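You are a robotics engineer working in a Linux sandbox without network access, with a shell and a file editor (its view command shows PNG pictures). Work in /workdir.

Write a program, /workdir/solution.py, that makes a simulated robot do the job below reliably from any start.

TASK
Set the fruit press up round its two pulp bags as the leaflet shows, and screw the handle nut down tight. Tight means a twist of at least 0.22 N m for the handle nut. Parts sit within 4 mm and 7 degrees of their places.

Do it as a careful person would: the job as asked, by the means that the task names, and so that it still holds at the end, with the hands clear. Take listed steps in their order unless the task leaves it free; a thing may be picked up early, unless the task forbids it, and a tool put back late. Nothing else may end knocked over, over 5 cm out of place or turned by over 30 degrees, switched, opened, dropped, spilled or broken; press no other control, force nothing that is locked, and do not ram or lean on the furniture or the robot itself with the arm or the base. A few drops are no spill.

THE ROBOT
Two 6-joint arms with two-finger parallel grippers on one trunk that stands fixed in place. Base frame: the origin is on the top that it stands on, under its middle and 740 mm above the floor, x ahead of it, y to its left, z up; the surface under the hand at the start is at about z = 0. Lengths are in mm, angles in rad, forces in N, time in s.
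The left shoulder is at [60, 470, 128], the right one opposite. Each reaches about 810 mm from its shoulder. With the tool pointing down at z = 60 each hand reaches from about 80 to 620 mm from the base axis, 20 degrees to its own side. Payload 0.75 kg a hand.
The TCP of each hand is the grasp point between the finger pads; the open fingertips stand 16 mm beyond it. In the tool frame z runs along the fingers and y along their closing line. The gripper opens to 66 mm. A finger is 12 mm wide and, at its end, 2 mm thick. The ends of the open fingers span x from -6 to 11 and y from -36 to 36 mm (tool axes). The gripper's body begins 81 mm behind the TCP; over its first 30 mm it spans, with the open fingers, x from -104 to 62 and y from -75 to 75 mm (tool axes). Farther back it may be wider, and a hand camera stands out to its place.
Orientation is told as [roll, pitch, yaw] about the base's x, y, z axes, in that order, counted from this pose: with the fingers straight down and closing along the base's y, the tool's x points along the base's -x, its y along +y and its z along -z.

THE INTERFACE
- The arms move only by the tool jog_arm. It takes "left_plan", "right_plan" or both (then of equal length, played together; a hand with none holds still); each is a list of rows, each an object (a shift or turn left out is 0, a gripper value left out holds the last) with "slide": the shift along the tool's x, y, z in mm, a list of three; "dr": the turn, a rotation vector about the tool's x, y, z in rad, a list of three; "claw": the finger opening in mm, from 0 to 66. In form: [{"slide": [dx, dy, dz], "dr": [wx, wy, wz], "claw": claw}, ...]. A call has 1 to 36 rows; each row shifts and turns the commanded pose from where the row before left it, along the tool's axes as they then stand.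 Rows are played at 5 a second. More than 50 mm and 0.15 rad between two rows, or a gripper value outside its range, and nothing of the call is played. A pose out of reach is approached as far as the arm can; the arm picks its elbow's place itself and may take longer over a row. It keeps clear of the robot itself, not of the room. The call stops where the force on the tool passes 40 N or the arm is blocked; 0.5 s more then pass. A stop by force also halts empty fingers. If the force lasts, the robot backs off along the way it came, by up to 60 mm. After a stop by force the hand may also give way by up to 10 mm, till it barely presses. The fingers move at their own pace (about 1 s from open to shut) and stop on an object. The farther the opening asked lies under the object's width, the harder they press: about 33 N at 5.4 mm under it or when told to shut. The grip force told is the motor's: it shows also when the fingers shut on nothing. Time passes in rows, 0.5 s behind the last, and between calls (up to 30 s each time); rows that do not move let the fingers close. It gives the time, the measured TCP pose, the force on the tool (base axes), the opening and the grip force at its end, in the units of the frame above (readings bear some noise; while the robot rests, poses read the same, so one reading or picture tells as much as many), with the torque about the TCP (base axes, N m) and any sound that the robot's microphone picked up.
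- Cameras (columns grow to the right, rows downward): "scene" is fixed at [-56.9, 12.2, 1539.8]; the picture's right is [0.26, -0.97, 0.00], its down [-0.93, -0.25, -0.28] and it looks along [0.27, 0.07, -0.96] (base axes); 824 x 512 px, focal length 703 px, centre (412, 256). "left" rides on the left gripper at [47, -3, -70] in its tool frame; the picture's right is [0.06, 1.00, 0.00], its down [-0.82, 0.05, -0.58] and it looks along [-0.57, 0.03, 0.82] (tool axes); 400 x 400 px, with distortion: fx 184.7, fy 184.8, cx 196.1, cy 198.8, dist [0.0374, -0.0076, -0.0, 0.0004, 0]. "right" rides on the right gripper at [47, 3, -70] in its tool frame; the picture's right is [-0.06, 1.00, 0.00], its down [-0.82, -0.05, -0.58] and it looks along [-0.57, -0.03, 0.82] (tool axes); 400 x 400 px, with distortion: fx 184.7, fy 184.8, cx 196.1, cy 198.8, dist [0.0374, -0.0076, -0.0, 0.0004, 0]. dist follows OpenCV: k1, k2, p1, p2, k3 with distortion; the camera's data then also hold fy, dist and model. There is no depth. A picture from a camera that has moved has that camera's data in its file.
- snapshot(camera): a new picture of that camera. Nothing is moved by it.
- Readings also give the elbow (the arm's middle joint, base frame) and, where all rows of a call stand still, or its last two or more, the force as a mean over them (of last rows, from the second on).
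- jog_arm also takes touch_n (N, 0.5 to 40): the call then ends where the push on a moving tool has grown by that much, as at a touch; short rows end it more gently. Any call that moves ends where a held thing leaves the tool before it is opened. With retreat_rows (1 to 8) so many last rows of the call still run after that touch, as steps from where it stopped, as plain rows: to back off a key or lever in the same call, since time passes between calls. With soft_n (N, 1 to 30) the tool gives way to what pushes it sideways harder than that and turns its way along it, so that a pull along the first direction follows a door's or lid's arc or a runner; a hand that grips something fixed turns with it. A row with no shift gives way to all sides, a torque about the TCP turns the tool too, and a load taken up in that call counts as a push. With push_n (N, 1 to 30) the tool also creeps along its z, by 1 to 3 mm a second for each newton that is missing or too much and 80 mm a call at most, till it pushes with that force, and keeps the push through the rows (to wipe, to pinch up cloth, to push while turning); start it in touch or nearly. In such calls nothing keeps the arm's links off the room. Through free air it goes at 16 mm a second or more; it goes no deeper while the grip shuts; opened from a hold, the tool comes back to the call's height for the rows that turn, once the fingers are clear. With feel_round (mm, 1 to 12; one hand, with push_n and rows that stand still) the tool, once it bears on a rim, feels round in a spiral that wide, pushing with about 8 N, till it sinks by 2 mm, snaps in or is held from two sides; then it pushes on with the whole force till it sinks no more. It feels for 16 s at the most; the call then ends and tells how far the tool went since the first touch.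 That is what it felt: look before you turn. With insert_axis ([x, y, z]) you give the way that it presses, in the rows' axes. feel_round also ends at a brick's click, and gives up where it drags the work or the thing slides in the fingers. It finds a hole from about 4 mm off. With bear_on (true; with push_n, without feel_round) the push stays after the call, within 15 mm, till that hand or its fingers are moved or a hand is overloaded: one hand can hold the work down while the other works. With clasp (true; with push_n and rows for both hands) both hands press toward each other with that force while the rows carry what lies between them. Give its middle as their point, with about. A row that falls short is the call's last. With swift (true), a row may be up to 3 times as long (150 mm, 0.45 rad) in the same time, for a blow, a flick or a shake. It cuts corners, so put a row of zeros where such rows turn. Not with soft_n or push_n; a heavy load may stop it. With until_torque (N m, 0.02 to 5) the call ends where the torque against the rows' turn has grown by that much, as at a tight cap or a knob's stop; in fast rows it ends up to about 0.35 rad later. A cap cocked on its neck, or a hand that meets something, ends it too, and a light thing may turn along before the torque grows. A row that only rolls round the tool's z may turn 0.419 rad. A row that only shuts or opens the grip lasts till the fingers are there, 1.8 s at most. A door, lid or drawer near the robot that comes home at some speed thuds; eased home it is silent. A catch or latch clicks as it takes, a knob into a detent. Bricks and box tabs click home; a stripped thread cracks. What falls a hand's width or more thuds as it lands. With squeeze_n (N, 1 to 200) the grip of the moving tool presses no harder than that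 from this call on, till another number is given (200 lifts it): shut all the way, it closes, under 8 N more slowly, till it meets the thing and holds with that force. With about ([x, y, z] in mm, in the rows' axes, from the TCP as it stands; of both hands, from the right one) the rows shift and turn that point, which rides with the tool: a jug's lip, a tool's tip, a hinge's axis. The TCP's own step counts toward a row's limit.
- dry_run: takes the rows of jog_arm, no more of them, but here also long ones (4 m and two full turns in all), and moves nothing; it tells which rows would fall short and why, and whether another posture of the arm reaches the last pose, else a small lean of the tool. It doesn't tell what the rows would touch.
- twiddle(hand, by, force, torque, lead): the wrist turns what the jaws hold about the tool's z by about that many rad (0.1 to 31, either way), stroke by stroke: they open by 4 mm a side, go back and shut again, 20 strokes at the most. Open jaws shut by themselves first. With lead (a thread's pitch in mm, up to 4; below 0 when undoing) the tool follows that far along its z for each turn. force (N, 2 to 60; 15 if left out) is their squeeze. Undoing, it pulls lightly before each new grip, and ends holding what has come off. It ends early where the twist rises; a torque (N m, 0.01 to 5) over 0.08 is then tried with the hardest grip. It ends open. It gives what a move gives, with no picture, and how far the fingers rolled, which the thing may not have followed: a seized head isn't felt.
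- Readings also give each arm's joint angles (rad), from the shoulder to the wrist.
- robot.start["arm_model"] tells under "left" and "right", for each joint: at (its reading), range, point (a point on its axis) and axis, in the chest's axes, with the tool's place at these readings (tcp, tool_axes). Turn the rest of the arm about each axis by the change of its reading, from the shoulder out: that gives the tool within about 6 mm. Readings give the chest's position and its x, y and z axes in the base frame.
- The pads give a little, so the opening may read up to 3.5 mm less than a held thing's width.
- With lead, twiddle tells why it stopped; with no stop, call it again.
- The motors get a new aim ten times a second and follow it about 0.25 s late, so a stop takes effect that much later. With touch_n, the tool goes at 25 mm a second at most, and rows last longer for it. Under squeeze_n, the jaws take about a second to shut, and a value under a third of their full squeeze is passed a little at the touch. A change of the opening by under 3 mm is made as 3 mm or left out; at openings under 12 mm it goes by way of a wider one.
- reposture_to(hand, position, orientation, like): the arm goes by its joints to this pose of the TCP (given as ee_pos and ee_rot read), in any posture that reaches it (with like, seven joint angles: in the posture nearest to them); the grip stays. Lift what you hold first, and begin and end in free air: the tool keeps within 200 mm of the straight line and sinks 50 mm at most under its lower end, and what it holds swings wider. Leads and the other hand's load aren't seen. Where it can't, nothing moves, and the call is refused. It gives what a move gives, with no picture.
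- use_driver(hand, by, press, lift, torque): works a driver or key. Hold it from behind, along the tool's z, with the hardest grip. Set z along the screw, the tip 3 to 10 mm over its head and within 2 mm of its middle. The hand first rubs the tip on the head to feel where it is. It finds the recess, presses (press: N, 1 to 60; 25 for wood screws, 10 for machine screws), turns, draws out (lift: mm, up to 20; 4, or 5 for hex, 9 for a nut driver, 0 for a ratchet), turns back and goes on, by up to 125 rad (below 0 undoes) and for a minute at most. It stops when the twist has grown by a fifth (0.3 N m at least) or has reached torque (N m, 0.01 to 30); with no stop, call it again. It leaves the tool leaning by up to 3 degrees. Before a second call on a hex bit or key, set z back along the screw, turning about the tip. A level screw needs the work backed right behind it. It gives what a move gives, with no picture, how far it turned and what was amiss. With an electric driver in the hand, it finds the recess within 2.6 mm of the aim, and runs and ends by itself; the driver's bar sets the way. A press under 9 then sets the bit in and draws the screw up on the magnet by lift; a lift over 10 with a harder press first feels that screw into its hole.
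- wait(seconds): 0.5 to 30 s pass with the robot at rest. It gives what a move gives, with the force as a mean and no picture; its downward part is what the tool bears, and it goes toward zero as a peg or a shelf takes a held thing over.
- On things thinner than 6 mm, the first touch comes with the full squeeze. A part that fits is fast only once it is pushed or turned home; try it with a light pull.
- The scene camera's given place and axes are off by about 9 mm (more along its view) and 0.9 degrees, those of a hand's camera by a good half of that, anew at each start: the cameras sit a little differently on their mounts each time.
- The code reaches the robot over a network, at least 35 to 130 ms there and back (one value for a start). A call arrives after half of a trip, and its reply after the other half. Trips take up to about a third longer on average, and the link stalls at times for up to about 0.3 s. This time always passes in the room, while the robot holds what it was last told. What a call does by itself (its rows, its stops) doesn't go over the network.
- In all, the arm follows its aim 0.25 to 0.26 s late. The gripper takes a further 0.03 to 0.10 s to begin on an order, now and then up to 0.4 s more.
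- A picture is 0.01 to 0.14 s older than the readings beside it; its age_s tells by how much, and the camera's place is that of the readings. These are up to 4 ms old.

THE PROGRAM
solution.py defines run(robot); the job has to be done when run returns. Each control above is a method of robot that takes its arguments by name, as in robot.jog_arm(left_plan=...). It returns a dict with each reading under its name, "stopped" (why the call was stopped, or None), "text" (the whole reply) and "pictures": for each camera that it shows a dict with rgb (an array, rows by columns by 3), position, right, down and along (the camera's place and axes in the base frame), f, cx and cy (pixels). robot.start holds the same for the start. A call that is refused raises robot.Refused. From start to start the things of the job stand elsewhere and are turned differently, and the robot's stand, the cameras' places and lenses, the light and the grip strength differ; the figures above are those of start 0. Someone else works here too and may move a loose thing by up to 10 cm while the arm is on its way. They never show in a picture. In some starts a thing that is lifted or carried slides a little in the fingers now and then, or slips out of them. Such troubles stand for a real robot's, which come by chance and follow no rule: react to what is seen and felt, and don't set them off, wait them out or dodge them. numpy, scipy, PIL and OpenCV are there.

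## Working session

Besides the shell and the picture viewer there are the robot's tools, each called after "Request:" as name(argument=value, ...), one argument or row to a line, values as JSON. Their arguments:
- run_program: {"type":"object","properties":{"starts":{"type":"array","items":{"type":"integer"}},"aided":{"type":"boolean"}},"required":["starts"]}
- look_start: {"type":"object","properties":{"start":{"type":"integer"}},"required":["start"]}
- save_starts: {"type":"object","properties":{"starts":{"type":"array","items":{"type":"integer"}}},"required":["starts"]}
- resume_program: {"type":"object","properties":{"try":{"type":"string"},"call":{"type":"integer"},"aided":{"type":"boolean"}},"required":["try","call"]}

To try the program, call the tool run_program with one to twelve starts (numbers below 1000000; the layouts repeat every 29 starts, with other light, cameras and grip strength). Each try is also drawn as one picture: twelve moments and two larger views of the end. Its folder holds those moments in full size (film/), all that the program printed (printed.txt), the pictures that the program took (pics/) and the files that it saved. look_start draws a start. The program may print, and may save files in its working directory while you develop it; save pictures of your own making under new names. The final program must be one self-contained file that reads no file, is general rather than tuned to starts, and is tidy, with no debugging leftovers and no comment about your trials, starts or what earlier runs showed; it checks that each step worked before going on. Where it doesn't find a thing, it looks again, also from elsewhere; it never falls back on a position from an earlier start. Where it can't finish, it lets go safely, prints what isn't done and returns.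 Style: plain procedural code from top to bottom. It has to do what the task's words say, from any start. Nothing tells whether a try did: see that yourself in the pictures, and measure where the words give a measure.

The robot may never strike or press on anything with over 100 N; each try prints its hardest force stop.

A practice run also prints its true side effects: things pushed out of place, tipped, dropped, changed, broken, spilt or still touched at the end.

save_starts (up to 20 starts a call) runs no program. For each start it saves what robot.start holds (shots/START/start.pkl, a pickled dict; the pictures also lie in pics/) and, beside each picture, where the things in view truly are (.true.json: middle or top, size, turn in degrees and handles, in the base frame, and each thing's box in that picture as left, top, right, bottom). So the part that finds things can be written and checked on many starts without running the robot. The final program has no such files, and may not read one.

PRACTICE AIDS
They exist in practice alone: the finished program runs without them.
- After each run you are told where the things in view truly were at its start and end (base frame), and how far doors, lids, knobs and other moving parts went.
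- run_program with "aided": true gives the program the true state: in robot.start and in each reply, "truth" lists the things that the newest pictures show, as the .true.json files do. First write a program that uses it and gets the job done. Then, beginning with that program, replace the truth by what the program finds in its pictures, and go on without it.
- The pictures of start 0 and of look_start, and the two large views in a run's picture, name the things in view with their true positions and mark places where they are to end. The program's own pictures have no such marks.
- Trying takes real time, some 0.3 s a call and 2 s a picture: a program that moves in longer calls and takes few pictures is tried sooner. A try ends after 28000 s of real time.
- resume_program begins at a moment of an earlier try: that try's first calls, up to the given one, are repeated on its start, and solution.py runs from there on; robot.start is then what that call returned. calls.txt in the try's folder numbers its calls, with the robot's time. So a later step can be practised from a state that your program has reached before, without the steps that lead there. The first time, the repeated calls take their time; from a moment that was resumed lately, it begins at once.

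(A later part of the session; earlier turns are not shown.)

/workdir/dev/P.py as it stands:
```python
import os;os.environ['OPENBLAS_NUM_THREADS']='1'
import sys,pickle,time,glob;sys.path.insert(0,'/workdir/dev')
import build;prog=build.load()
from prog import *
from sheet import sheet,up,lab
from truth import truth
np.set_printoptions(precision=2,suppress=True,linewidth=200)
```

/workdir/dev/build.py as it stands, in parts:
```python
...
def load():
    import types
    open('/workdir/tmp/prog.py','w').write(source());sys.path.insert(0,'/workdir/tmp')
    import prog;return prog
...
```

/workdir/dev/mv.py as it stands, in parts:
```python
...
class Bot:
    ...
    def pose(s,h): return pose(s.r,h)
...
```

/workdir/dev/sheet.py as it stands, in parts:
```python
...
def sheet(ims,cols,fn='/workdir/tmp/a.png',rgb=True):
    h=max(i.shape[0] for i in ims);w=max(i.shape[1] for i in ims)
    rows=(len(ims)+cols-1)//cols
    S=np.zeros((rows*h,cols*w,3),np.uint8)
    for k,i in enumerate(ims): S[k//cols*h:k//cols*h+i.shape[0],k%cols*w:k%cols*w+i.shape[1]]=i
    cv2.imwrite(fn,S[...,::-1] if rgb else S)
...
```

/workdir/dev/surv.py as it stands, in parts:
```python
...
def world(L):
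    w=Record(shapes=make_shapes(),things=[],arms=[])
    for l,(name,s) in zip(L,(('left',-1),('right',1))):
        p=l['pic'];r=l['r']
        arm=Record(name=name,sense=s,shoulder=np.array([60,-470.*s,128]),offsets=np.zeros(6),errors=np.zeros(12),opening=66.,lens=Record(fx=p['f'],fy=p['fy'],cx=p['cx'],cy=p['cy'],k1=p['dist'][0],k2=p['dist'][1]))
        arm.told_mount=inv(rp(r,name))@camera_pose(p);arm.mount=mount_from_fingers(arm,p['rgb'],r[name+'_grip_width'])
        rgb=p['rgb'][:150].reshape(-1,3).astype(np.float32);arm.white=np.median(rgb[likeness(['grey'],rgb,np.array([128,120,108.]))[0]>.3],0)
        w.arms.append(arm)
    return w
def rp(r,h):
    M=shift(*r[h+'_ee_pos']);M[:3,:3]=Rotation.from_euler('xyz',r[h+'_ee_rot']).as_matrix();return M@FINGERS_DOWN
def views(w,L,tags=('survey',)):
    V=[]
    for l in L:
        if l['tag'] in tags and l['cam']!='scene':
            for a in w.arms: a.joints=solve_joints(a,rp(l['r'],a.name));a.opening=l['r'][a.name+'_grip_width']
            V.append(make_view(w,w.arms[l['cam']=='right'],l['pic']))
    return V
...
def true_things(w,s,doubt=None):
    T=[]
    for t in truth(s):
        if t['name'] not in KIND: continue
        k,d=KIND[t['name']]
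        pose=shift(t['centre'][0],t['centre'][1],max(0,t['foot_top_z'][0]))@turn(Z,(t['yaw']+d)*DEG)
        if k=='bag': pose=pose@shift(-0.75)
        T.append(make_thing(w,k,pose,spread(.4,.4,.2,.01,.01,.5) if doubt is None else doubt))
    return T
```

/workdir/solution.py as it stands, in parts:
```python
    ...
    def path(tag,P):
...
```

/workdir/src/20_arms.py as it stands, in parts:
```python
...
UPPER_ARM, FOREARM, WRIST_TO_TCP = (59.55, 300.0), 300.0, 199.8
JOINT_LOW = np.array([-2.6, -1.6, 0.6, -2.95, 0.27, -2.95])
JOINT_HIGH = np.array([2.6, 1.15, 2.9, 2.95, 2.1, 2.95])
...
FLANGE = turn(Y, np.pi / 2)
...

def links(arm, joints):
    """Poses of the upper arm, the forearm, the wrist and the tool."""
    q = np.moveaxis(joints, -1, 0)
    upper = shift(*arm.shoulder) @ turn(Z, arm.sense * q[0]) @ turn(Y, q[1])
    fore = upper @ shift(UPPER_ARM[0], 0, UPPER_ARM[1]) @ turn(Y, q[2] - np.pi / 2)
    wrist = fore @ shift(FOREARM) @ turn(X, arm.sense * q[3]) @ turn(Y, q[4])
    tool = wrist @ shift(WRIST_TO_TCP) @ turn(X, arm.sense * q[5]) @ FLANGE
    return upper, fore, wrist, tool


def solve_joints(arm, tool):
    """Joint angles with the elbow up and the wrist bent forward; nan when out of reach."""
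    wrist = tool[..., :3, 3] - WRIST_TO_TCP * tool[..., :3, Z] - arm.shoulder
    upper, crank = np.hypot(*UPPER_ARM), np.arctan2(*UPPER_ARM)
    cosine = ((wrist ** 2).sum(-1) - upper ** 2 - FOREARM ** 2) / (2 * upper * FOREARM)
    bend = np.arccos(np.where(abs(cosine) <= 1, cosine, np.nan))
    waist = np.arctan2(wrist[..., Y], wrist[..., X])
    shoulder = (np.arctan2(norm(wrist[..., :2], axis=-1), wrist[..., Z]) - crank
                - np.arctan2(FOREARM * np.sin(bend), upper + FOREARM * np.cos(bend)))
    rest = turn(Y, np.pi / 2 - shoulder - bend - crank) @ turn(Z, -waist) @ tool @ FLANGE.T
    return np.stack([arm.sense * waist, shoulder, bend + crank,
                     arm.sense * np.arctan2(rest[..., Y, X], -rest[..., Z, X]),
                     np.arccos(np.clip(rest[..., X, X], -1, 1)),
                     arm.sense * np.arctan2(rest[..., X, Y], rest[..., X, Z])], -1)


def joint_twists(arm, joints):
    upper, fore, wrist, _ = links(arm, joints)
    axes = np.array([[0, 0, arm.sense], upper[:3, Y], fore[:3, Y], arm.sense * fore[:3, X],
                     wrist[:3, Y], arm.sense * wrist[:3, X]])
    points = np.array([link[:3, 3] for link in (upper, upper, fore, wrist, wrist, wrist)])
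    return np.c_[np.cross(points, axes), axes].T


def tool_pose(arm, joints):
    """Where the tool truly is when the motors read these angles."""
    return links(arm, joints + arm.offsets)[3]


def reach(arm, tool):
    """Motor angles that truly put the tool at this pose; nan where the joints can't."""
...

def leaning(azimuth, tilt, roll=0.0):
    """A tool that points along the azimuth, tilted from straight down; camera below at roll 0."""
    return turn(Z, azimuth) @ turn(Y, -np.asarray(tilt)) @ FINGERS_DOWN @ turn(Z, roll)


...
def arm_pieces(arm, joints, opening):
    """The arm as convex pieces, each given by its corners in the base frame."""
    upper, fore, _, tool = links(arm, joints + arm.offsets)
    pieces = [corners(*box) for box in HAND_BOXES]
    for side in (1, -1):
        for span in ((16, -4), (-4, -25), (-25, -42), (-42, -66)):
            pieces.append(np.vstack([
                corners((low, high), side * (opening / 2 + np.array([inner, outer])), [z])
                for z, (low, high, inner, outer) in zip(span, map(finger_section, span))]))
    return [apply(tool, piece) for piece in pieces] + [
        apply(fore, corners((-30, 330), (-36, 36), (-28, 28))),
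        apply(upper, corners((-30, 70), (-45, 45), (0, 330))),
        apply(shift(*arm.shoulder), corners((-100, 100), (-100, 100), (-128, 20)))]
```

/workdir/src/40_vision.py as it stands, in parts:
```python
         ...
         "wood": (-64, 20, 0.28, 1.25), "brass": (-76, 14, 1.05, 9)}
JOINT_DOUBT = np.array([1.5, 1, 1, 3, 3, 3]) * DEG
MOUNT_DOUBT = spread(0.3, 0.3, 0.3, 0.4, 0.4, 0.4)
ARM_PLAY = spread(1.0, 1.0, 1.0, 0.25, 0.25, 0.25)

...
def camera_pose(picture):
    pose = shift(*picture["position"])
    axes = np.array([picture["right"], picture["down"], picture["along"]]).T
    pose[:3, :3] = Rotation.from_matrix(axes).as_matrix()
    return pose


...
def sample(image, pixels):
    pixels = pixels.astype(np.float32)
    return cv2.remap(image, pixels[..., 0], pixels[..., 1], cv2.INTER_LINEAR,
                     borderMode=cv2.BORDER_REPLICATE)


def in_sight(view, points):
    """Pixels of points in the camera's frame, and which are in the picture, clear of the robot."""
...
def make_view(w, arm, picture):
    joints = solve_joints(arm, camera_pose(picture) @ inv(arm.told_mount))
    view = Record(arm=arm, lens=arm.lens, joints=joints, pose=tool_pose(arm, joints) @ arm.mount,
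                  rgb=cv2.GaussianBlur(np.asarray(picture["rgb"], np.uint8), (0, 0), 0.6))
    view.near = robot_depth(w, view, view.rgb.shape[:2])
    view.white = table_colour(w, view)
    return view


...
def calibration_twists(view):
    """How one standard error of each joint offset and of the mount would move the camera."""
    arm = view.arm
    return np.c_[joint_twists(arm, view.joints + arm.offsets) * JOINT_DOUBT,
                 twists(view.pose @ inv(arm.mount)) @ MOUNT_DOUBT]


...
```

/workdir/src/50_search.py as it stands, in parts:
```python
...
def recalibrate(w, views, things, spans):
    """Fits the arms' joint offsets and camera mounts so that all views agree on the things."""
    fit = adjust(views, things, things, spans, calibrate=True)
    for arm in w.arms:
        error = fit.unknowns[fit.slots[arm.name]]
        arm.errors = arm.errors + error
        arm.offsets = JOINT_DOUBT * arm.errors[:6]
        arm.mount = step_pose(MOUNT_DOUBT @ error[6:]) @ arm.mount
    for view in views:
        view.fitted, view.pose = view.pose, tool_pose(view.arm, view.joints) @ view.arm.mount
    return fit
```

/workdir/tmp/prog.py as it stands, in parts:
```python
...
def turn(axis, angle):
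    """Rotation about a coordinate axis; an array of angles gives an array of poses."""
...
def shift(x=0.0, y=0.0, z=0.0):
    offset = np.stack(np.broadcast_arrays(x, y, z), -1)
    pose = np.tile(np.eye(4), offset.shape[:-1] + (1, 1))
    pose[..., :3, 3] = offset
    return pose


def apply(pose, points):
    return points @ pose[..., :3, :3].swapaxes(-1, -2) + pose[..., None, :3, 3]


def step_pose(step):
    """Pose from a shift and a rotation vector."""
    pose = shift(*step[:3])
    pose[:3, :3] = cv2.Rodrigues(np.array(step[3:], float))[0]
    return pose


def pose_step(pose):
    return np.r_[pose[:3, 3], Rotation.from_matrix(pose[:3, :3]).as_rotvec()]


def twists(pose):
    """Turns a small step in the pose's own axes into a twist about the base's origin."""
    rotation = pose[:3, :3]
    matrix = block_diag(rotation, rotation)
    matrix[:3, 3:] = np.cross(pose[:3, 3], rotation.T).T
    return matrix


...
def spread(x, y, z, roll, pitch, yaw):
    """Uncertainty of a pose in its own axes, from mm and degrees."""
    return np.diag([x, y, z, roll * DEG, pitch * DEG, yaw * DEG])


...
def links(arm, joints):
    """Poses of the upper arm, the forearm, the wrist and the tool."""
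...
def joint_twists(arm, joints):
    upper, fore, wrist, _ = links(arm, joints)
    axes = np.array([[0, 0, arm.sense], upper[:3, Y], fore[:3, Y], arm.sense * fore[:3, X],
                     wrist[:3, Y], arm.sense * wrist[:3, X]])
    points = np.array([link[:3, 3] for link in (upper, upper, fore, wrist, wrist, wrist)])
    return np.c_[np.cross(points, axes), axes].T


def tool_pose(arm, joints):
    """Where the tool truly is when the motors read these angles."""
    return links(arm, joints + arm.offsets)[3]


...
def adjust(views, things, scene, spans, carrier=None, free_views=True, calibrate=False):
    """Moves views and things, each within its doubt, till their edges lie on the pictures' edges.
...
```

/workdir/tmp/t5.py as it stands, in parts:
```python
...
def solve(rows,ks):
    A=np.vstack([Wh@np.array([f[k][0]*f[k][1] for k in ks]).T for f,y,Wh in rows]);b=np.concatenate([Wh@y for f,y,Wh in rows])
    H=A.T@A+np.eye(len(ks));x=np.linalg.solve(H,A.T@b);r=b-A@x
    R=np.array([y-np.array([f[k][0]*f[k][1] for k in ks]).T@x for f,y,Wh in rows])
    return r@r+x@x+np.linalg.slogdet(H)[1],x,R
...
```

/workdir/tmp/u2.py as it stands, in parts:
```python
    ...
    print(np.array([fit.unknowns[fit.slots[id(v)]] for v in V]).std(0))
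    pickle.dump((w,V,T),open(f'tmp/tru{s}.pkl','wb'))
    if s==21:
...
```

View /workdir/tmp/a.png

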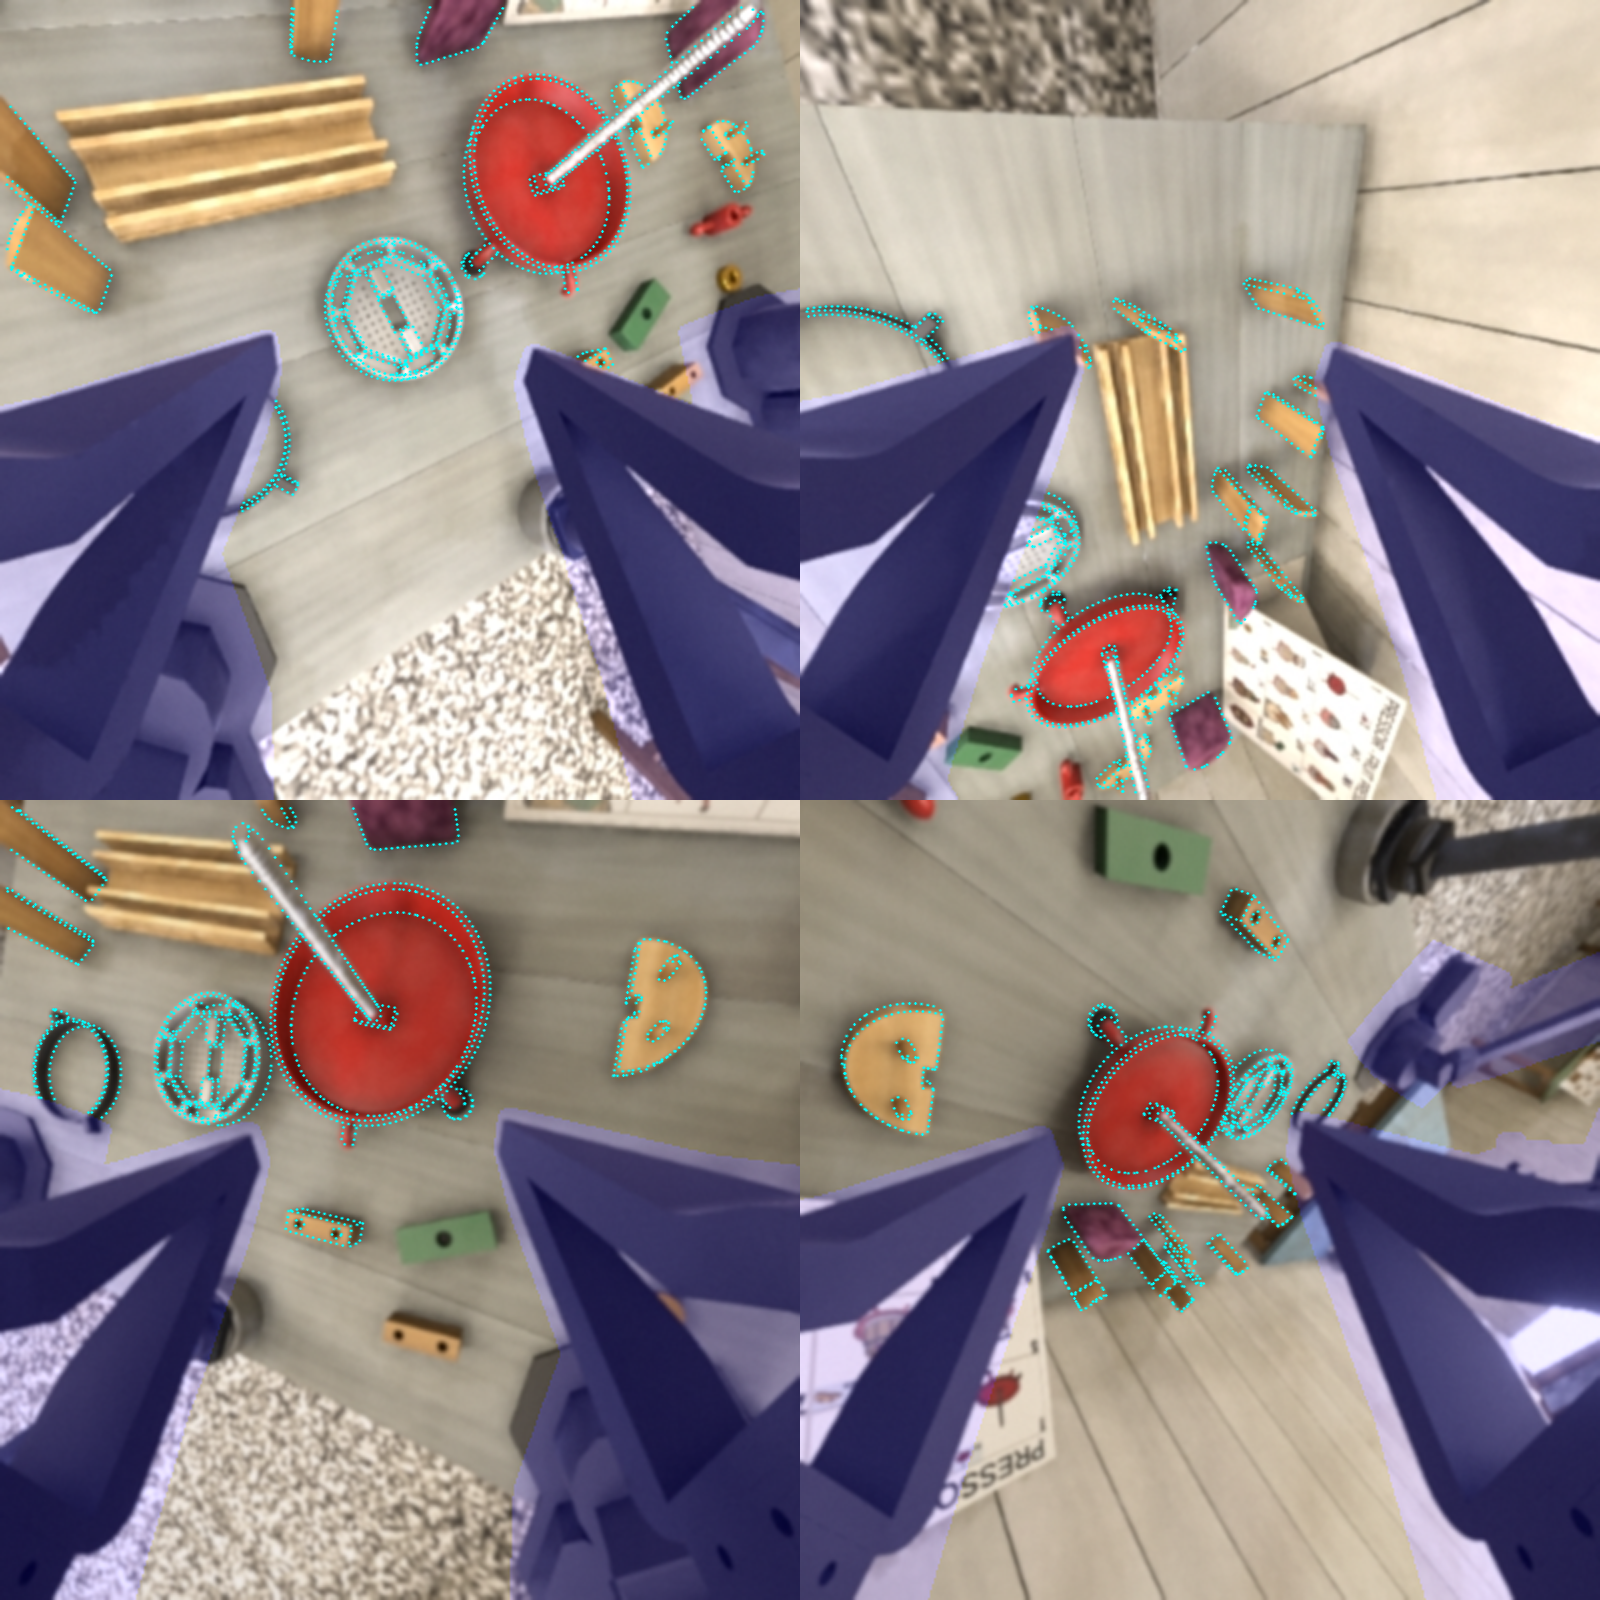

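```bash
cd /workdir && cat > tmp/u3.py <<'E'
import sys;sys.path.insert(0,'dev')
from surv import *
D={}
for s in (21,9,2,17,7,5):
    w,V,T=pickle.load(open(f'tmp/tru{s}.pkl','rb'))
    T=true_things(w,s,spread(.3,.3,.1,.01,.01,.4));T[0].pose=T[0].pose@shift(3.2)
    prog.ARM_PLAY=spread(6,6,6,1.5,1.5,1.5)
    for v in V: v.pose=v.fitted
    adjust(V,T,T,(10,6));fit=adjust(V,T,T,(4,2.5))
    rows=[]
    for v in V:
        sl=fit.slots[id(v)];C=prog.ARM_PLAY@fit.covariance[sl,sl]@prog.ARM_PLAY
        rows.append((v.arm.name,v.joints,v.pose@inv(v.arm.mount),C,v.support))
    D[s]=(rows,[Record(name=a.name,sense=a.sense,shoulder=a.shoulder,offsets=a.offsets,mount=a.mount) for a in w.arms])
    print(s,np.array([v.support for v in V]))
    for v in V:
        e=pose_step(inv(tool_pose(v.arm,v.joints))@v.pose@inv(v.arm.mount));
        if s==21: print(v.arm.name,v.joints,e[:3],e[3:]/DEG,np.sqrt(np.diag(rows[V.index(v) if 0 else [id(x) for x in V].index(id(v))][3]))*[1,1,1,57,57,57])
pickle.dump(D,open('tmp/camposes.pkl','wb'))
E
python tmp/u3.py
```

```text
21 [0.57 0.61 0.65 0.66 0.52 0.67 0.59 0.54 0.61 0.68 0.66 0.44 0.53 0.58 0.48 0.49 0.62 0.53 0.54 0.51 0.53 0.59]
left [ 0.92 -0.61  1.91 -0.1   1.17 -2.48] [-0.68  2.22 -1.64] [-0.13  0.02 -0.1 ] [0.42 0.34 0.21 0.03 0.06 0.04]
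left [ 0.36  0.04  1.33  0.51  1.16 -2.98] [-1.19 -0.62 -0.05] [ 0.11  0.08 -0.06] [0.33 0.25 0.25 0.03 0.05 0.03]
left [0.15 0.31 1.06 0.56 0.96 2.46] [-3.79  0.37  0.27] [0.44 0.22 0.19] [0.48 0.33 0.42 0.05 0.09 0.05]
left [ 0.1   0.14  1.28 -0.1   0.87 -2.65] [-1.7  -1.05  1.59] [0.11 0.02 0.19] [0.41 0.54 0.54 0.07 0.09 0.08]
left [ 0.23 -0.17  1.43 -0.24  1.49 -1.37] [ 0.25  0.1  -0.44] [0.09 0.05 0.07] [0.22 0.52 0.43 0.07 0.03 0.03]
left [ 0.85 -0.28  1.7   0.51  1.15 -2.36] [-4.32 -0.3   0.44] [-0.27  0.36  0.12] [0.93 0.51 0.42 0.07 0.12 0.11]
left [ 0.16 -0.31  1.54  0.02  1.93 -0.38] [ 0.25 -0.11 -0.99] [-0.03  0.03 -0.07] [0.51 0.49 0.55 0.08 0.08 0.03]
left [ 0.49 -0.38  1.88  0.7   0.95 -0.93] [-0.06 -4.7  -1.08] [-0.53 -0.21  0.06] [0.34 0.73 0.24 0.08 0.05 0.03]
left [-0.2  -0.19  1.58  0.72  1.96 -0.7 ] [0.96 0.66 0.36] [-0.11 -0.11 -0.15] [0.4  0.4  0.27 0.05 0.05 0.04]
left [ 0.75 -0.54  1.72 -0.14  1.64  2.11] [ 0.8   0.74 -1.45] [ 0.22  0.17 -0.  ] [0.56 0.52 0.35 0.07 0.09 0.03]
left [ 0.61 -0.37  1.76 -0.47  1.11  2.99] [ 6.26 -3.4  -1.67] [-0.61 -0.85 -0.1 ] [0.77 0.47 0.41 0.08 0.1  0.07]
right [ 0.92 -0.62  1.9  -0.1   1.18 -2.47] [0.81 5.83 2.36] [ 0.07 -0.35 -0.08] [0.58 0.43 0.27 0.04 0.08 0.03]
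right [ 0.36  0.03  1.35  0.51  1.16 -2.99] [ 2.66 -0.95 -1.85] [ 0.07 -0.33  0.06] [0.36 0.36 0.29 0.05 0.05 0.03]
right [0.15 0.3  1.08 0.57 0.96 2.44] [4.86 1.17 1.37] [ 0.41 -0.14  0.28] [0.39 0.6  0.39 0.08 0.07 0.09]
right [ 0.18  0.15  1.27 -0.17  0.89 -2.55] [ 2.74 -1.95  4.76] [ 0.19 -0.71  0.18] [0.87 1.42 1.54 0.13 0.25 0.2 ]
right [ 0.34 -0.14  1.41 -0.28  1.51 -1.28] [-0.68 -3.12 -0.08] [-0.03  0.03 -0.19] [0.26 0.39 0.37 0.05 0.04 0.03]
right [ 0.85 -0.29  1.7   0.52  1.15 -2.36] [-4.85  4.77 -0.06] [-0.04  0.6  -0.46] [0.64 0.54 0.41 0.07 0.1  0.09]
right [ 0.27 -0.3   1.52  0.02  1.93 -0.25] [-1.92 -2.73  0.22] [-0.08  0.19 -0.2 ] [0.39 0.75 0.41 0.1  0.05 0.04]
right [ 0.5  -0.38  1.89  0.71  0.95 -0.93] [ 0.55 -1.6  -1.39] [-0.38  0.31  0.09] [0.39 0.43 0.29 0.05 0.05 0.03]
right [-0.19 -0.2   1.57  0.72  1.95 -0.68] [-2.71  0.5   0.5 ] [-0.15  0.19 -0.05] [0.46 0.52 0.34 0.06 0.05 0.04]
right [ 0.74 -0.54  1.73 -0.13  1.64  2.1 ] [-12.08   1.8    2.19] [ 0.23  1.05 -0.44] [1.69 1.54 0.9  0.26 0.27 0.06]
right [ 0.61 -0.38  1.77 -0.47  1.11  3.  ] [-2.28  4.24  4.77] [0.53 0.11 0.  ] [0.54 1.19 0.52 0.2  0.09 0.09]
9 [0.59 0.6  0.71 0.65 0.54 0.86 0.63 0.54 0.68 0.71 0.57 0.59 0.6  0.72 0.58 0.59 0.74 0.73 0.61 0.62 0.69 0.77]
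2 [0.52 0.55 0.52 0.67 0.45 0.64 0.57 0.49 0.54 0.68 0.5  0.53 0.52 0.71 0.75 0.52 0.56 0.61 0.54 0.53 0.62 0.56]
17 [0.63 0.65 0.71 0.74 0.56 0.44 0.7  0.54 0.62 0.73 0.57 0.6  0.57 0.7  0.66 0.61 0.64 0.64 0.61 0.59 0.78 0.77]
7 [0.54 0.55 0.68 0.59 0.5  0.8  0.62 0.54 0.62 0.64 0.55 0.61 0.57 0.67 0.62 0.63 0.78 0.67 0.56 0.64 0.75 0.76]
5 [0.6  0.63 0.65 0.68 0.57 0.78 0.62 0.64 0.65 0.68 0.61 0.5  0.51 0.58 0.55 0.5  0.47 0.6  0.5  0.5  0.64 0.76]
```

```bash
cd /workdir && cat > tmp/u4.py <<'E'
import sys;sys.path.insert(0,'dev')
from surv import *
D=pickle.load(open('tmp/camposes.pkl','rb'))
def grav(arm,q):
    up,fore,wr,tool=links(arm,q)
    pts=[(apply(up,np.array([[20,0,200.]]))[0],.8,2),(apply(fore,np.array([[150,0,0.]]))[0],.75,3),(apply(wr,np.array([[40,0,0.]]))[0],.2,5),(apply(tool,np.array([[-10,0,-90.]]))[0],.75,6)]
    J=joint_twists(arm,q);t=np.zeros(6)
    for p,m,n in pts:
        vz=J[2]+np.cross(J[3:].T,p)[:,2];t[:n]+=-9.81e-3*m*vz[:n]
    return t
def terms(arm,q,prev):
    tool=links(arm,q+arm.offsets)[3];B=inv(twists(tool));J=B@joint_twists(arm,q+arm.offsets);g=grav(arm,q)
    mid=np.array([.4,-.2,1.5,0,1.3,0])
    return dict(off=J*JOINT_DOUBT,mrot=np.eye(6)[:,3:]*.5*DEG,mtr=np.eye(6)[:,:3]*2,sag=(J*g*.01)[:,1:5],gsign=(J*np.tanh(g/.05)*.005)[:,3:],
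      back=J*np.sign(q-prev)*.005,shoulder=B@twists(shift(*arm.shoulder))@spread(3,3,3,.5,.5,.01),scale=J*(q-mid)*.01,
      sin=np.c_[J*np.sin(q),J*np.cos(q)]*.01,sin2=np.c_[J*np.sin(2*q),J*np.cos(2*q)]*.01,
      length=np.array([np.r_[tool[:3,:3].T@L[:3,k],0,0,0] for L,k in zip(links(arm,q)[:2],(2,0))]).T*3)
def run(names,verbose=False):
    tot=[];res=[];P=[];ev=0
    for s,(rows,arms) in D.items():
        for arm in arms:
            R=[r for r in rows if r[0]==arm.name];A=[];b=[];E=[];prev=np.array([.1,-1,2.1,0,1.3,0]);ld=0;Wl=[]
            for _,q,T,C,sup in R:
                t=terms(arm,q,prev);prev=q;M=np.hstack([t[n] for n in names])
                e=pose_step(inv(tool_pose(arm,q))@T)+t['off']@(arm.offsets/JOINT_DOUBT)
                W=inv(np.linalg.cholesky(2*C+spread(.4,.4,.4,.08,.08,.08)**2));A.append(W@M);b.append(W@e);E.append((M,e))
            A=np.vstack(A);b=np.concatenate(b);wt=np.ones(len(b))
            for it in range(5):
                H=(A.T*wt)@A+np.eye(A.shape[1]);x=np.linalg.solve(H,(A.T*wt)@b);r=(b-A@x).reshape(-1,6);wt=np.repeat(1/(1+(r**2).mean(1)/4),6)
            ev+=(24*np.log(1+(r**2).mean(1)/4)).sum()+x@x+np.linalg.slogdet(H)[1]
            res+=[e-M@x for M,e in E];P.append(x)
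    res=np.array(res)*[1,1,1,57.3,57.3,57.3]
    print(names,'ev',round(ev),1.48*np.median(abs(res),0))
    if verbose: print(np.array(P));print('mean',np.mean(P,0));print('sd',np.std(P,0))
base=['off','mrot']
run(base)
for n in ['mtr','sag','gsign','back','shoulder','scale','sin','sin2','length']: run(base+[n])
if len(sys.argv)>1:
    b=base+sys.argv[1:];run(b,True)
    for n in ['mtr','sag','gsign','back','shoulder','scale','sin','sin2','length']:
        if n not in b: run(b+[n])
E
python tmp/u4.py sag
```

```text
['off', 'mrot'] ev 3233 [1.46 2.22 1.87 0.28 0.24 0.14]
['off', 'mrot', 'mtr'] ev 3223 [1.78 2.1  1.66 0.25 0.22 0.14]
['off', 'mrot', 'sag'] ev 3144 [1.33 2.11 1.44 0.24 0.29 0.15]
['off', 'mrot', 'gsign'] ev 3285 [1.49 2.2  1.84 0.24 0.2  0.14]
['off', 'mrot', 'back'] ev 3325 [1.48 2.03 1.63 0.26 0.24 0.13]
['off', 'mrot', 'shoulder'] ev 2079 [0.82 1.14 0.87 0.15 0.15 0.09]
['off', 'mrot', 'scale'] ev 2973 [1.25 1.97 1.36 0.26 0.25 0.17]
['off', 'mrot', 'sin'] ev 3016 [1.29 1.96 1.36 0.26 0.24 0.17]
['off', 'mrot', 'sin2'] ev 3140 [1.41 2.09 1.36 0.24 0.24 0.16]
['off', 'mrot', 'length'] ev 2991 [1.22 2.12 1.56 0.25 0.22 0.13]
['off', 'mrot', 'sag'] ev 3144 [1.33 2.11 1.44 0.24 0.29 0.15]
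[[ 0.1  -1.13  0.78 -0.07 -0.3  -1.42  0.03  0.05  0.24  0.15 -0.06  0.28  0.14]
 [ 0.28  2.21 -1.72 -0.73  1.01  0.01 -0.02 -0.06  0.   -0.2   0.01 -0.68  0.1 ]
 [ 0.17  0.28 -0.25 -0.33  0.22 -0.79 -0.    0.01  0.13  0.01 -0.08 -0.17 -0.01]
 [-1.56 -1.92  0.72  1.92 -0.2  -0.17  0.12 -0.06 -0.03  0.24  0.05 -0.17 -0.27]
 [ 1.12 -0.89  0.78 -1.23 -0.65 -1.28 -0.03  0.05  0.21  0.07  0.03  0.45  0.05]
 [-0.07 -2.13  1.49  0.33 -0.84  0.18  0.01  0.07  0.03  0.24 -0.04  0.38 -0.03]
 [-0.24 -0.68  0.38  0.29 -0.17  0.31  0.02  0.08 -0.05  0.13 -0.1   0.51  0.08]
 [ 0.43 -0.28 -0.33 -0.44 -0.24  0.73 -0.01 -0.03  0.12 -0.03  0.36  0.39  0.19]
 [ 0.17  1.22 -0.93 -0.49  0.55 -0.68 -0.03  0.03  0.11 -0.12 -0.02 -0.31  0.08]
 [ 0.04  0.12 -0.88 -0.17  0.35 -0.3   0.05 -0.11 -0.05 -0.    0.27 -0.24 -0.43]
 [-0.33 -1.83  1.34  0.46 -0.49  0.47 -0.02  0.16 -0.08  0.22 -0.13  0.38  0.11]
 [ 0.94 -0.03  0.04 -1.27 -0.26 -0.16 -0.08 -0.12 -0.03 -0.05  0.14  0.28  0.17]]
mean [ 0.09 -0.42  0.12 -0.15 -0.09 -0.26  0.    0.01  0.05  0.05  0.04  0.09  0.02]
sd [0.65 1.24 0.94 0.82 0.51 0.64 0.05 0.08 0.1  0.14 0.14 0.37 0.18]
['off', 'mrot', 'sag', 'mtr'] ev 3168 [1.55 1.95 1.17 0.22 0.27 0.14]
['off', 'mrot', 'sag', 'gsign'] ev 3199 [1.35 1.96 1.34 0.23 0.27 0.15]
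['off', 'mrot', 'sag', 'back'] ev 3230 [1.26 2.12 1.25 0.26 0.25 0.13]
['off', 'mrot', 'sag', 'shoulder'] ev 2214 [0.8  1.1  0.75 0.14 0.11 0.1 ]
['off', 'mrot', 'sag', 'scale'] ev 3032 [1.27 2.02 1.35 0.24 0.25 0.17]
['off', 'mrot', 'sag', 'sin'] ev 3076 [1.2  1.94 1.3  0.25 0.24 0.17]
['off', 'mrot', 'sag', 'sin2'] ev 3181 [1.2  1.95 1.29 0.23 0.24 0.17]
['off', 'mrot', 'sag', 'length'] ev 3045 [1.19 2.05 1.27 0.21 0.23 0.13]
```

```bash
cd /workdir && python tmp/u4.py shoulder | tail -25; python tmp/u4.py shoulder mtr | tail -23
```

```text
['off', 'mrot', 'sin2'] ev 3140 [1.41 2.09 1.36 0.24 0.24 0.16]
['off', 'mrot', 'length'] ev 2991 [1.22 2.12 1.56 0.25 0.22 0.13]
['off', 'mrot', 'shoulder'] ev 2079 [0.82 1.14 0.87 0.15 0.15 0.09]
[[ 0.1  -0.41 -0.06 -0.1  -0.35 -1.43  0.23 -0.13  0.24 -1.63  0.4   0.05  0.23  0.88 -0.  ]
 [ 0.47  0.51 -0.33 -0.61  1.02  0.09 -0.02  0.08  0.02  3.2  -0.69  0.3  -0.4  -0.21  0.  ]
 [ 0.19  0.41 -0.56 -0.29  0.23 -0.78  0.06  0.03  0.13 -0.04  0.33 -0.1   0.2  -0.15 -0.  ]
 [-1.16 -0.47 -0.19  1.83 -0.3  -0.04 -0.42 -0.07 -0.01 -1.4  -1.98 -0.42  0.52  0.61 -0.01]
 [ 0.81  0.08  0.09 -1.23 -0.69 -1.39 -0.25 -0.01  0.23 -2.31 -0.75  0.5   0.39  0.12 -0.01]
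 [-0.13  0.23 -0.19  0.3  -0.96  0.16 -0.11 -0.14  0.03 -3.68 -0.94  0.48 -0.17  0.04 -0.  ]
 [-0.18 -0.5  -0.17  0.27 -0.23  0.31  0.24  0.06 -0.05 -0.76  0.58  0.3   0.49  1.17  0.  ]
 [ 0.33  0.13  0.28 -0.31 -0.29  0.75  0.02 -0.04  0.12 -0.61 -0.81  0.54 -1.09 -0.64  0.  ]
 [ 0.29 -0.12  0.01 -0.4   0.52 -0.63  0.07  0.12  0.1   1.96  0.54  0.54  0.6   0.44 -0.  ]
 [ 0.07  0.15 -0.31 -0.09  0.32 -0.27 -0.06 -0.05 -0.05  0.1  -0.64  0.05 -0.52 -0.16  0.  ]
 [-0.22 -0.05 -0.11  0.43 -0.58  0.52  0.21  0.   -0.09 -2.34  1.08  0.16  0.07  0.14  0.  ]
 [ 0.77  0.36  0.23 -1.2  -0.27 -0.18  0.17 -0.07 -0.03 -0.71  0.1   0.53 -0.48 -0.86  0.01]]
mean [ 0.11  0.03 -0.11 -0.12 -0.13 -0.24  0.01 -0.02  0.05 -0.69 -0.23  0.24 -0.02  0.12 -0.  ]
sd [0.5  0.33 0.23 0.78 0.53 0.67 0.19 0.08 0.11 1.8  0.83 0.29 0.5  0.56 0.  ]
['off', 'mrot', 'shoulder', 'mtr'] ev 2099 [0.76 1.08 0.79 0.15 0.16 0.09]
['off', 'mrot', 'shoulder', 'sag'] ev 2214 [0.8  1.1  0.75 0.14 0.11 0.1 ]
['off', 'mrot', 'shoulder', 'gsign'] ev 2179 [0.8  1.19 0.88 0.14 0.14 0.09]
['off', 'mrot', 'shoulder', 'back'] ev 2321 [0.84 1.07 0.87 0.13 0.14 0.08]
['off', 'mrot', 'shoulder', 'scale'] ev 2274 [0.84 1.12 0.72 0.15 0.12 0.1 ]
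['off', 'mrot', 'shoulder', 'sin'] ev 2321 [0.77 1.11 0.68 0.14 0.11 0.08]
['off', 'mrot', 'shoulder', 'sin2'] ev 2470 [0.75 1.14 0.7  0.14 0.11 0.08]
['off', 'mrot', 'shoulder', 'length'] ev 2078 [0.81 1.03 0.72 0.14 0.15 0.09]
['off', 'mrot', 'length'] ev 2991 [1.22 2.12 1.56 0.25 0.22 0.13]
['off', 'mrot', 'shoulder', 'mtr'] ev 2099 [0.76 1.08 0.79 0.15 0.16 0.09]
[[ 0.11 -0.35 -0.07 -0.11 -0.35 -1.43  0.19 -0.08  0.24 -1.67  0.42  0.13  0.18  0.8  -0.   -0.18 -0.11  0.09]
 [ 0.48  0.5  -0.27 -0.61  1.01  0.09 -0.07  0.19  0.02  3.08 -0.9   0.73 -0.35 -0.24  0.   -0.46 -0.17  0.67]
 [ 0.19  0.59 -0.61 -0.29  0.22 -0.76 -0.02  0.11  0.13 -0.37  0.56  0.46  0.2  -0.32 -0.   -0.38 -0.16  0.8 ]
 [-1.13 -0.21 -0.31  1.83 -0.3  -0.02 -0.21 -0.03 -0.   -1.55 -2.06 -0.27  0.62  0.42 -0.01 -0.2   0.6   0.08]
 [ 0.8   0.04  0.12 -1.23 -0.69 -1.4  -0.2   0.01  0.23 -2.32 -0.74  0.57  0.39  0.16 -0.01 -0.06  0.15  0.11]
 [-0.12  0.28 -0.18  0.29 -0.97  0.16 -0.08 -0.08  0.03 -3.77 -1.02  0.72 -0.11  0.01 -0.   -0.2   0.07  0.31]
 [-0.19 -0.6  -0.13  0.28 -0.22  0.3   0.34  0.06 -0.05 -0.65  0.53  0.17  0.51  1.23  0.    0.06  0.3  -0.16]
 [ 0.33  0.21  0.28 -0.32 -0.28  0.75  0.13  0.1   0.12 -0.49 -0.65  0.45 -0.91 -0.73  0.   -0.35  0.23 -0.33]
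 [ 0.27 -0.21  0.09 -0.39  0.52 -0.64  0.15  0.16  0.11  1.98  0.57  0.77  0.6   0.52 -0.   -0.15  0.31  0.33]
 [ 0.09  0.24 -0.29 -0.1   0.3  -0.27 -0.01  0.09 -0.04  0.06 -0.72  0.23 -0.38 -0.25  0.   -0.46  0.14  0.18]
 [-0.23  0.06 -0.08  0.42 -0.6   0.51  0.2   0.15 -0.09 -2.71  1.34  0.92  0.01 -0.01  0.   -0.55  0.14  1.05]
 [ 0.77  0.47  0.13 -1.2  -0.26 -0.17  0.28 -0.14 -0.03 -0.78  0.13  0.4  -0.52 -0.94  0.01  0.18  0.32 -0.17]]
mean [ 0.11  0.09 -0.11 -0.12 -0.14 -0.24  0.06  0.05  0.06 -0.77 -0.21  0.44  0.02  0.05 -0.   -0.23  0.15  0.25]
sd [0.49 0.35 0.23 0.77 0.53 0.67 0.17 0.1  0.1  1.82 0.91 0.32 0.47 0.59 0.   0.21 0.22 0.4 ]
['off', 'mrot', 'shoulder', 'mtr', 'sag'] ev 2241 [0.69 1.05 0.69 0.13 0.14 0.1 ]
['off', 'mrot', 'shoulder', 'mtr', 'gsign'] ev 2205 [0.78 1.06 0.79 0.14 0.15 0.1 ]
['off', 'mrot', 'shoulder', 'mtr', 'back'] ev 2344 [0.67 1.05 0.77 0.13 0.15 0.08]
['off', 'mrot', 'shoulder', 'mtr', 'scale'] ev 2296 [0.71 0.94 0.71 0.12 0.13 0.11]
['off', 'mrot', 'shoulder', 'mtr', 'sin'] ev 2346 [0.68 0.89 0.7  0.13 0.13 0.08]
['off', 'mrot', 'shoulder', 'mtr', 'sin2'] ev 2495 [0.73 0.87 0.67 0.12 0.13 0.08]
['off', 'mrot', 'shoulder', 'mtr', 'length'] ev 2098 [0.69 0.99 0.65 0.14 0.16 0.1 ]
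```

```bash
cd /workdir
python - <<'E'
p='src/20_arms.py';s=open(p).read()
a=s.index('def links');b=s.index('def leaning')
s=s[:a]+'''def links(arm, joints):
    """Poses of upper arm, forearm, wrist and tool when the motors read these angles."""
    q = np.moveaxis(joints + arm.offsets, -1, 0)
    upper = arm.stand @ turn(Z, arm.sense * q[0]) @ turn(Y, q[1])
    fore = upper @ shift(UPPER_ARM[0], 0, UPPER_ARM[1]) @ turn(Y, q[2] - np.pi / 2)
    wrist = fore @ shift(FOREARM) @ turn(X, arm.sense * q[3]) @ turn(Y, q[4])
    tool = wrist @ shift(WRIST_TO_TCP) @ turn(X, arm.sense * q[5]) @ FLANGE
    return upper, fore, wrist, tool


def tool_pose(arm, joints):
    return links(arm, joints)[3]


def solve_joints(arm, tool):
    """Motor angles with the elbow up and the wrist bent forward; nan when out of reach."""
    tool = inv(arm.stand) @ tool
    wrist = tool[..., :3, 3] - WRIST_TO_TCP * tool[..., :3, Z]
    upper, crank = np.hypot(*UPPER_ARM), np.arctan2(*UPPER_ARM)
    cosine = ((wrist ** 2).sum(-1) - upper ** 2 - FOREARM ** 2) / (2 * upper * FOREARM)
    bend = np.arccos(np.where(abs(cosine) <= 1, cosine, np.nan))
    waist = np.arctan2(wrist[..., Y], wrist[..., X])
    shoulder = (np.arctan2(norm(wrist[..., :2], axis=-1), wrist[..., Z]) - crank
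                - np.arctan2(FOREARM * np.sin(bend), upper + FOREARM * np.cos(bend)))
    rest = turn(Y, np.pi / 2 - shoulder - bend - crank) @ turn(Z, -waist) @ tool @ FLANGE.T
    return np.stack([arm.sense * waist, shoulder, bend + crank,
                     arm.sense * np.arctan2(rest[..., Y, X], -rest[..., Z, X]),
                     np.arccos(np.clip(rest[..., X, X], -1, 1)),
                     arm.sense * np.arctan2(rest[..., X, Y], rest[..., X, Z])], -1) - arm.offsets


def reach(arm, tool):
    """Like solve_joints, but also nan where a joint would leave its range."""
    joints = solve_joints(arm, tool)
    within = ((joints >= JOINT_LOW) & (joints <= JOINT_HIGH)).all(-1, keepdims=True)
    return np.where(within, joints, np.nan)


def joint_twists(arm, joints):
    upper, fore, wrist, _ = links(arm, joints)
    axes = np.array([arm.sense * arm.stand[:3, Z], upper[:3, Y], fore[:3, Y],
                     arm.sense * fore[:3, X], wrist[:3, Y], arm.sense * wrist[:3, X]])
    points = np.array([link[:3, 3] for link in (upper, upper, fore, wrist, wrist, wrist)])
    return np.c_[np.cross(points, axes), axes].T


'''+s[b:]
s=s.replace("links(arm, joints + arm.offsets)","links(arm, joints)").replace("apply(shift(*arm.shoulder), corners","apply(arm.stand, corners")
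open(p,'w').write(s)
p='src/40_vision.py';s=open(p).read()
s=s.replace("""JOINT_DOUBT = np.array([1.5, 1, 1, 3, 3, 3]) * DEG
MOUNT_DOUBT = spread(0.3, 0.3, 0.3, 0.4, 0.4, 0.4)
ARM_PLAY = spread(1.0, 1.0, 1.0, 0.25, 0.25, 0.25)""","""JOINT_DOUBT = np.array([0.9, 0.45, 0.35, 2.5, 2, 2.5]) * DEG
MOUNT_DOUBT = spread(0.4, 0.4, 0.4, 0.2, 0.2, 0.2)
STAND_DOUBT = spread(5.5, 3.5, 1.5, 0.3, 0.3, 0.1)
ARM_PLAY = spread(0.7, 0.7, 0.7, 0.15, 0.15, 0.15)""")
s=s.replace("solve_joints(arm, camera_pose(picture) @ inv(arm.told_mount))","solve_joints(arm.told, camera_pose(picture) @ inv(arm.told.mount))").replace("arm.told_mount","arm.told.mount")
s=s.replace('''    """How one standard error of each joint offset and of the mount would move the camera."""
    arm = view.arm
    return np.c_[joint_twists(arm, view.joints + arm.offsets) * JOINT_DOUBT,
                 twists(view.pose @ inv(arm.mount)) @ MOUNT_DOUBT]''','''    """How one standard error in each joint, the camera's mount and the arm's stand moves a view."""
    arm = view.arm
    return np.c_[joint_twists(arm, view.joints) * JOINT_DOUBT,
                 twists(view.pose @ inv(arm.mount)) @ MOUNT_DOUBT, twists(arm.stand) @ STAND_DOUBT]''')
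open(p,'w').write(s)
p='src/50_search.py';s=open(p).read()
s=s.replace("""        arm.mount = step_pose(MOUNT_DOUBT @ error[6:]) @ arm.mount
""","""        arm.mount = step_pose(MOUNT_DOUBT @ error[6:12]) @ arm.mount
        arm.stand = arm.stand @ step_pose(STAND_DOUBT @ error[12:])
""")
open(p,'w').write(s)
p='dev/surv.py';s=open(p).read()
s=s.replace("shoulder=np.array([60,-470.*s,128]),offsets=np.zeros(6),errors=np.zeros(12),","stand=shift(60,-470.*s,128),offsets=np.zeros(6),errors=np.zeros(18),")
s=s.replace("arm.told_mount=inv(rp(r,name))@camera_pose(p);","arm.told=Record(sense=s,stand=arm.stand,offsets=np.zeros(6),mount=inv(rp(r,name))@camera_pose(p));").replace("solve_joints(a,rp(","solve_joints(a.told,rp(")
s=s.replace("        if k=='bag': pose=pose@shift(-0.75)\n","        if k=='bag': pose=pose@shift(-0.75)\n        if k=='base': pose=pose@shift(3.2)\n")
open(p,'w').write(s)
E
cat > tmp/u2.py <<'E'
import sys;sys.path.insert(0,'dev')
from surv import *
ims=[];out={}
for s in (21,9,2,17,7,5):
    L=pickle.load(open(f'runs/009_start{s}/log.pkl','rb'));w=world(L);V=views(w,L)
    T=true_things(w,s);t=time.time()
    for sp in ((30,20),(20,14),(12,8)): recalibrate(w,V,T[:1],sp)
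    for sp in ((8,5),(5,3),(3,2)):
        T=true_things(w,s)
        fit=recalibrate(w,V,T,sp)
    print(s,round(time.time()-t),np.array([t.support for t in T]),np.array([fit.unknowns[fit.slots[id(v)]] for v in V]).std(0))
    for v in V: v.pose=v.fitted
    pickle.dump((w,V,T),open(f'tmp/tru{s}.pkl','wb'))
    # orthophotos at z=0 and z=35
    if s in (21,9,2):
      for z in (0,35):
        xs,ys=np.meshgrid(np.arange(880,0,-1.5),np.arange(760,-760,-1.5),indexing='ij');pts=np.stack([xs,ys,np.full_like(xs,z)],-1)
        st=[]
        for v in V:
            p=apply(inv(v.pose),pts);px,ok=in_sight(v,p);im=sample(v.rgb,px).astype(np.float32)*(128/v.white);im[~(ok&(norm(p,axis=-1)<650))]=np.nan;st.append(im)
        ims.append(np.nan_to_num(np.nanmedian(st,0)).clip(0,255).astype(np.uint8))
sheet(ims,2)
E
python tmp/u2.py 2>&1 | grep -v -i warn
```

```text
  ims.append(np.nan_to_num(np.nanmedian(st,0)).clip(0,255).astype(np.uint8))
21 2 [0.42 0.61 0.68 0.63 0.61 0.59 0.68 0.59 0.58 0.62 0.53 0.85 0.54 0.64 0.82 0.55] [0.85 0.5  0.8  0.46 0.46 0.38]
9 2 [0.47 0.75 0.61 0.69 0.63 0.7  0.58 0.61 0.7  0.62 0.56 0.94 0.62 0.74 0.93 0.62] [0.83 0.73 0.68 0.6  0.5  0.54]
2 3 [0.41 0.61 0.66 0.5  0.63 0.65 0.52 0.63 0.63 0.47 0.51 0.76 0.44 0.66 0.78 0.5 ] [0.63 0.8  0.54 0.56 0.55 0.56]
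17 2 [0.41 0.75 0.57 0.7  0.68 0.57 0.71 0.7  0.65 0.62 0.58 0.89 0.56 0.83 0.86 0.62] [0.58 0.92 0.99 0.76 0.97 0.88]
7 3 [0.42 0.71 0.66 0.64 0.68 0.63 0.65 0.75 0.6  0.7  0.56 0.87 0.6  0.77 0.88 0.62] [0.68 0.61 0.66 0.51 0.52 0.4 ]
5 3 [0.39 0.67 0.62 0.62 0.63 0.64 0.67 0.64 0.56 0.68 0.59 0.87 0.47 0.79 0.83 0.56] [0.61 0.79 0.74 0.58 0.5  0.39]
```

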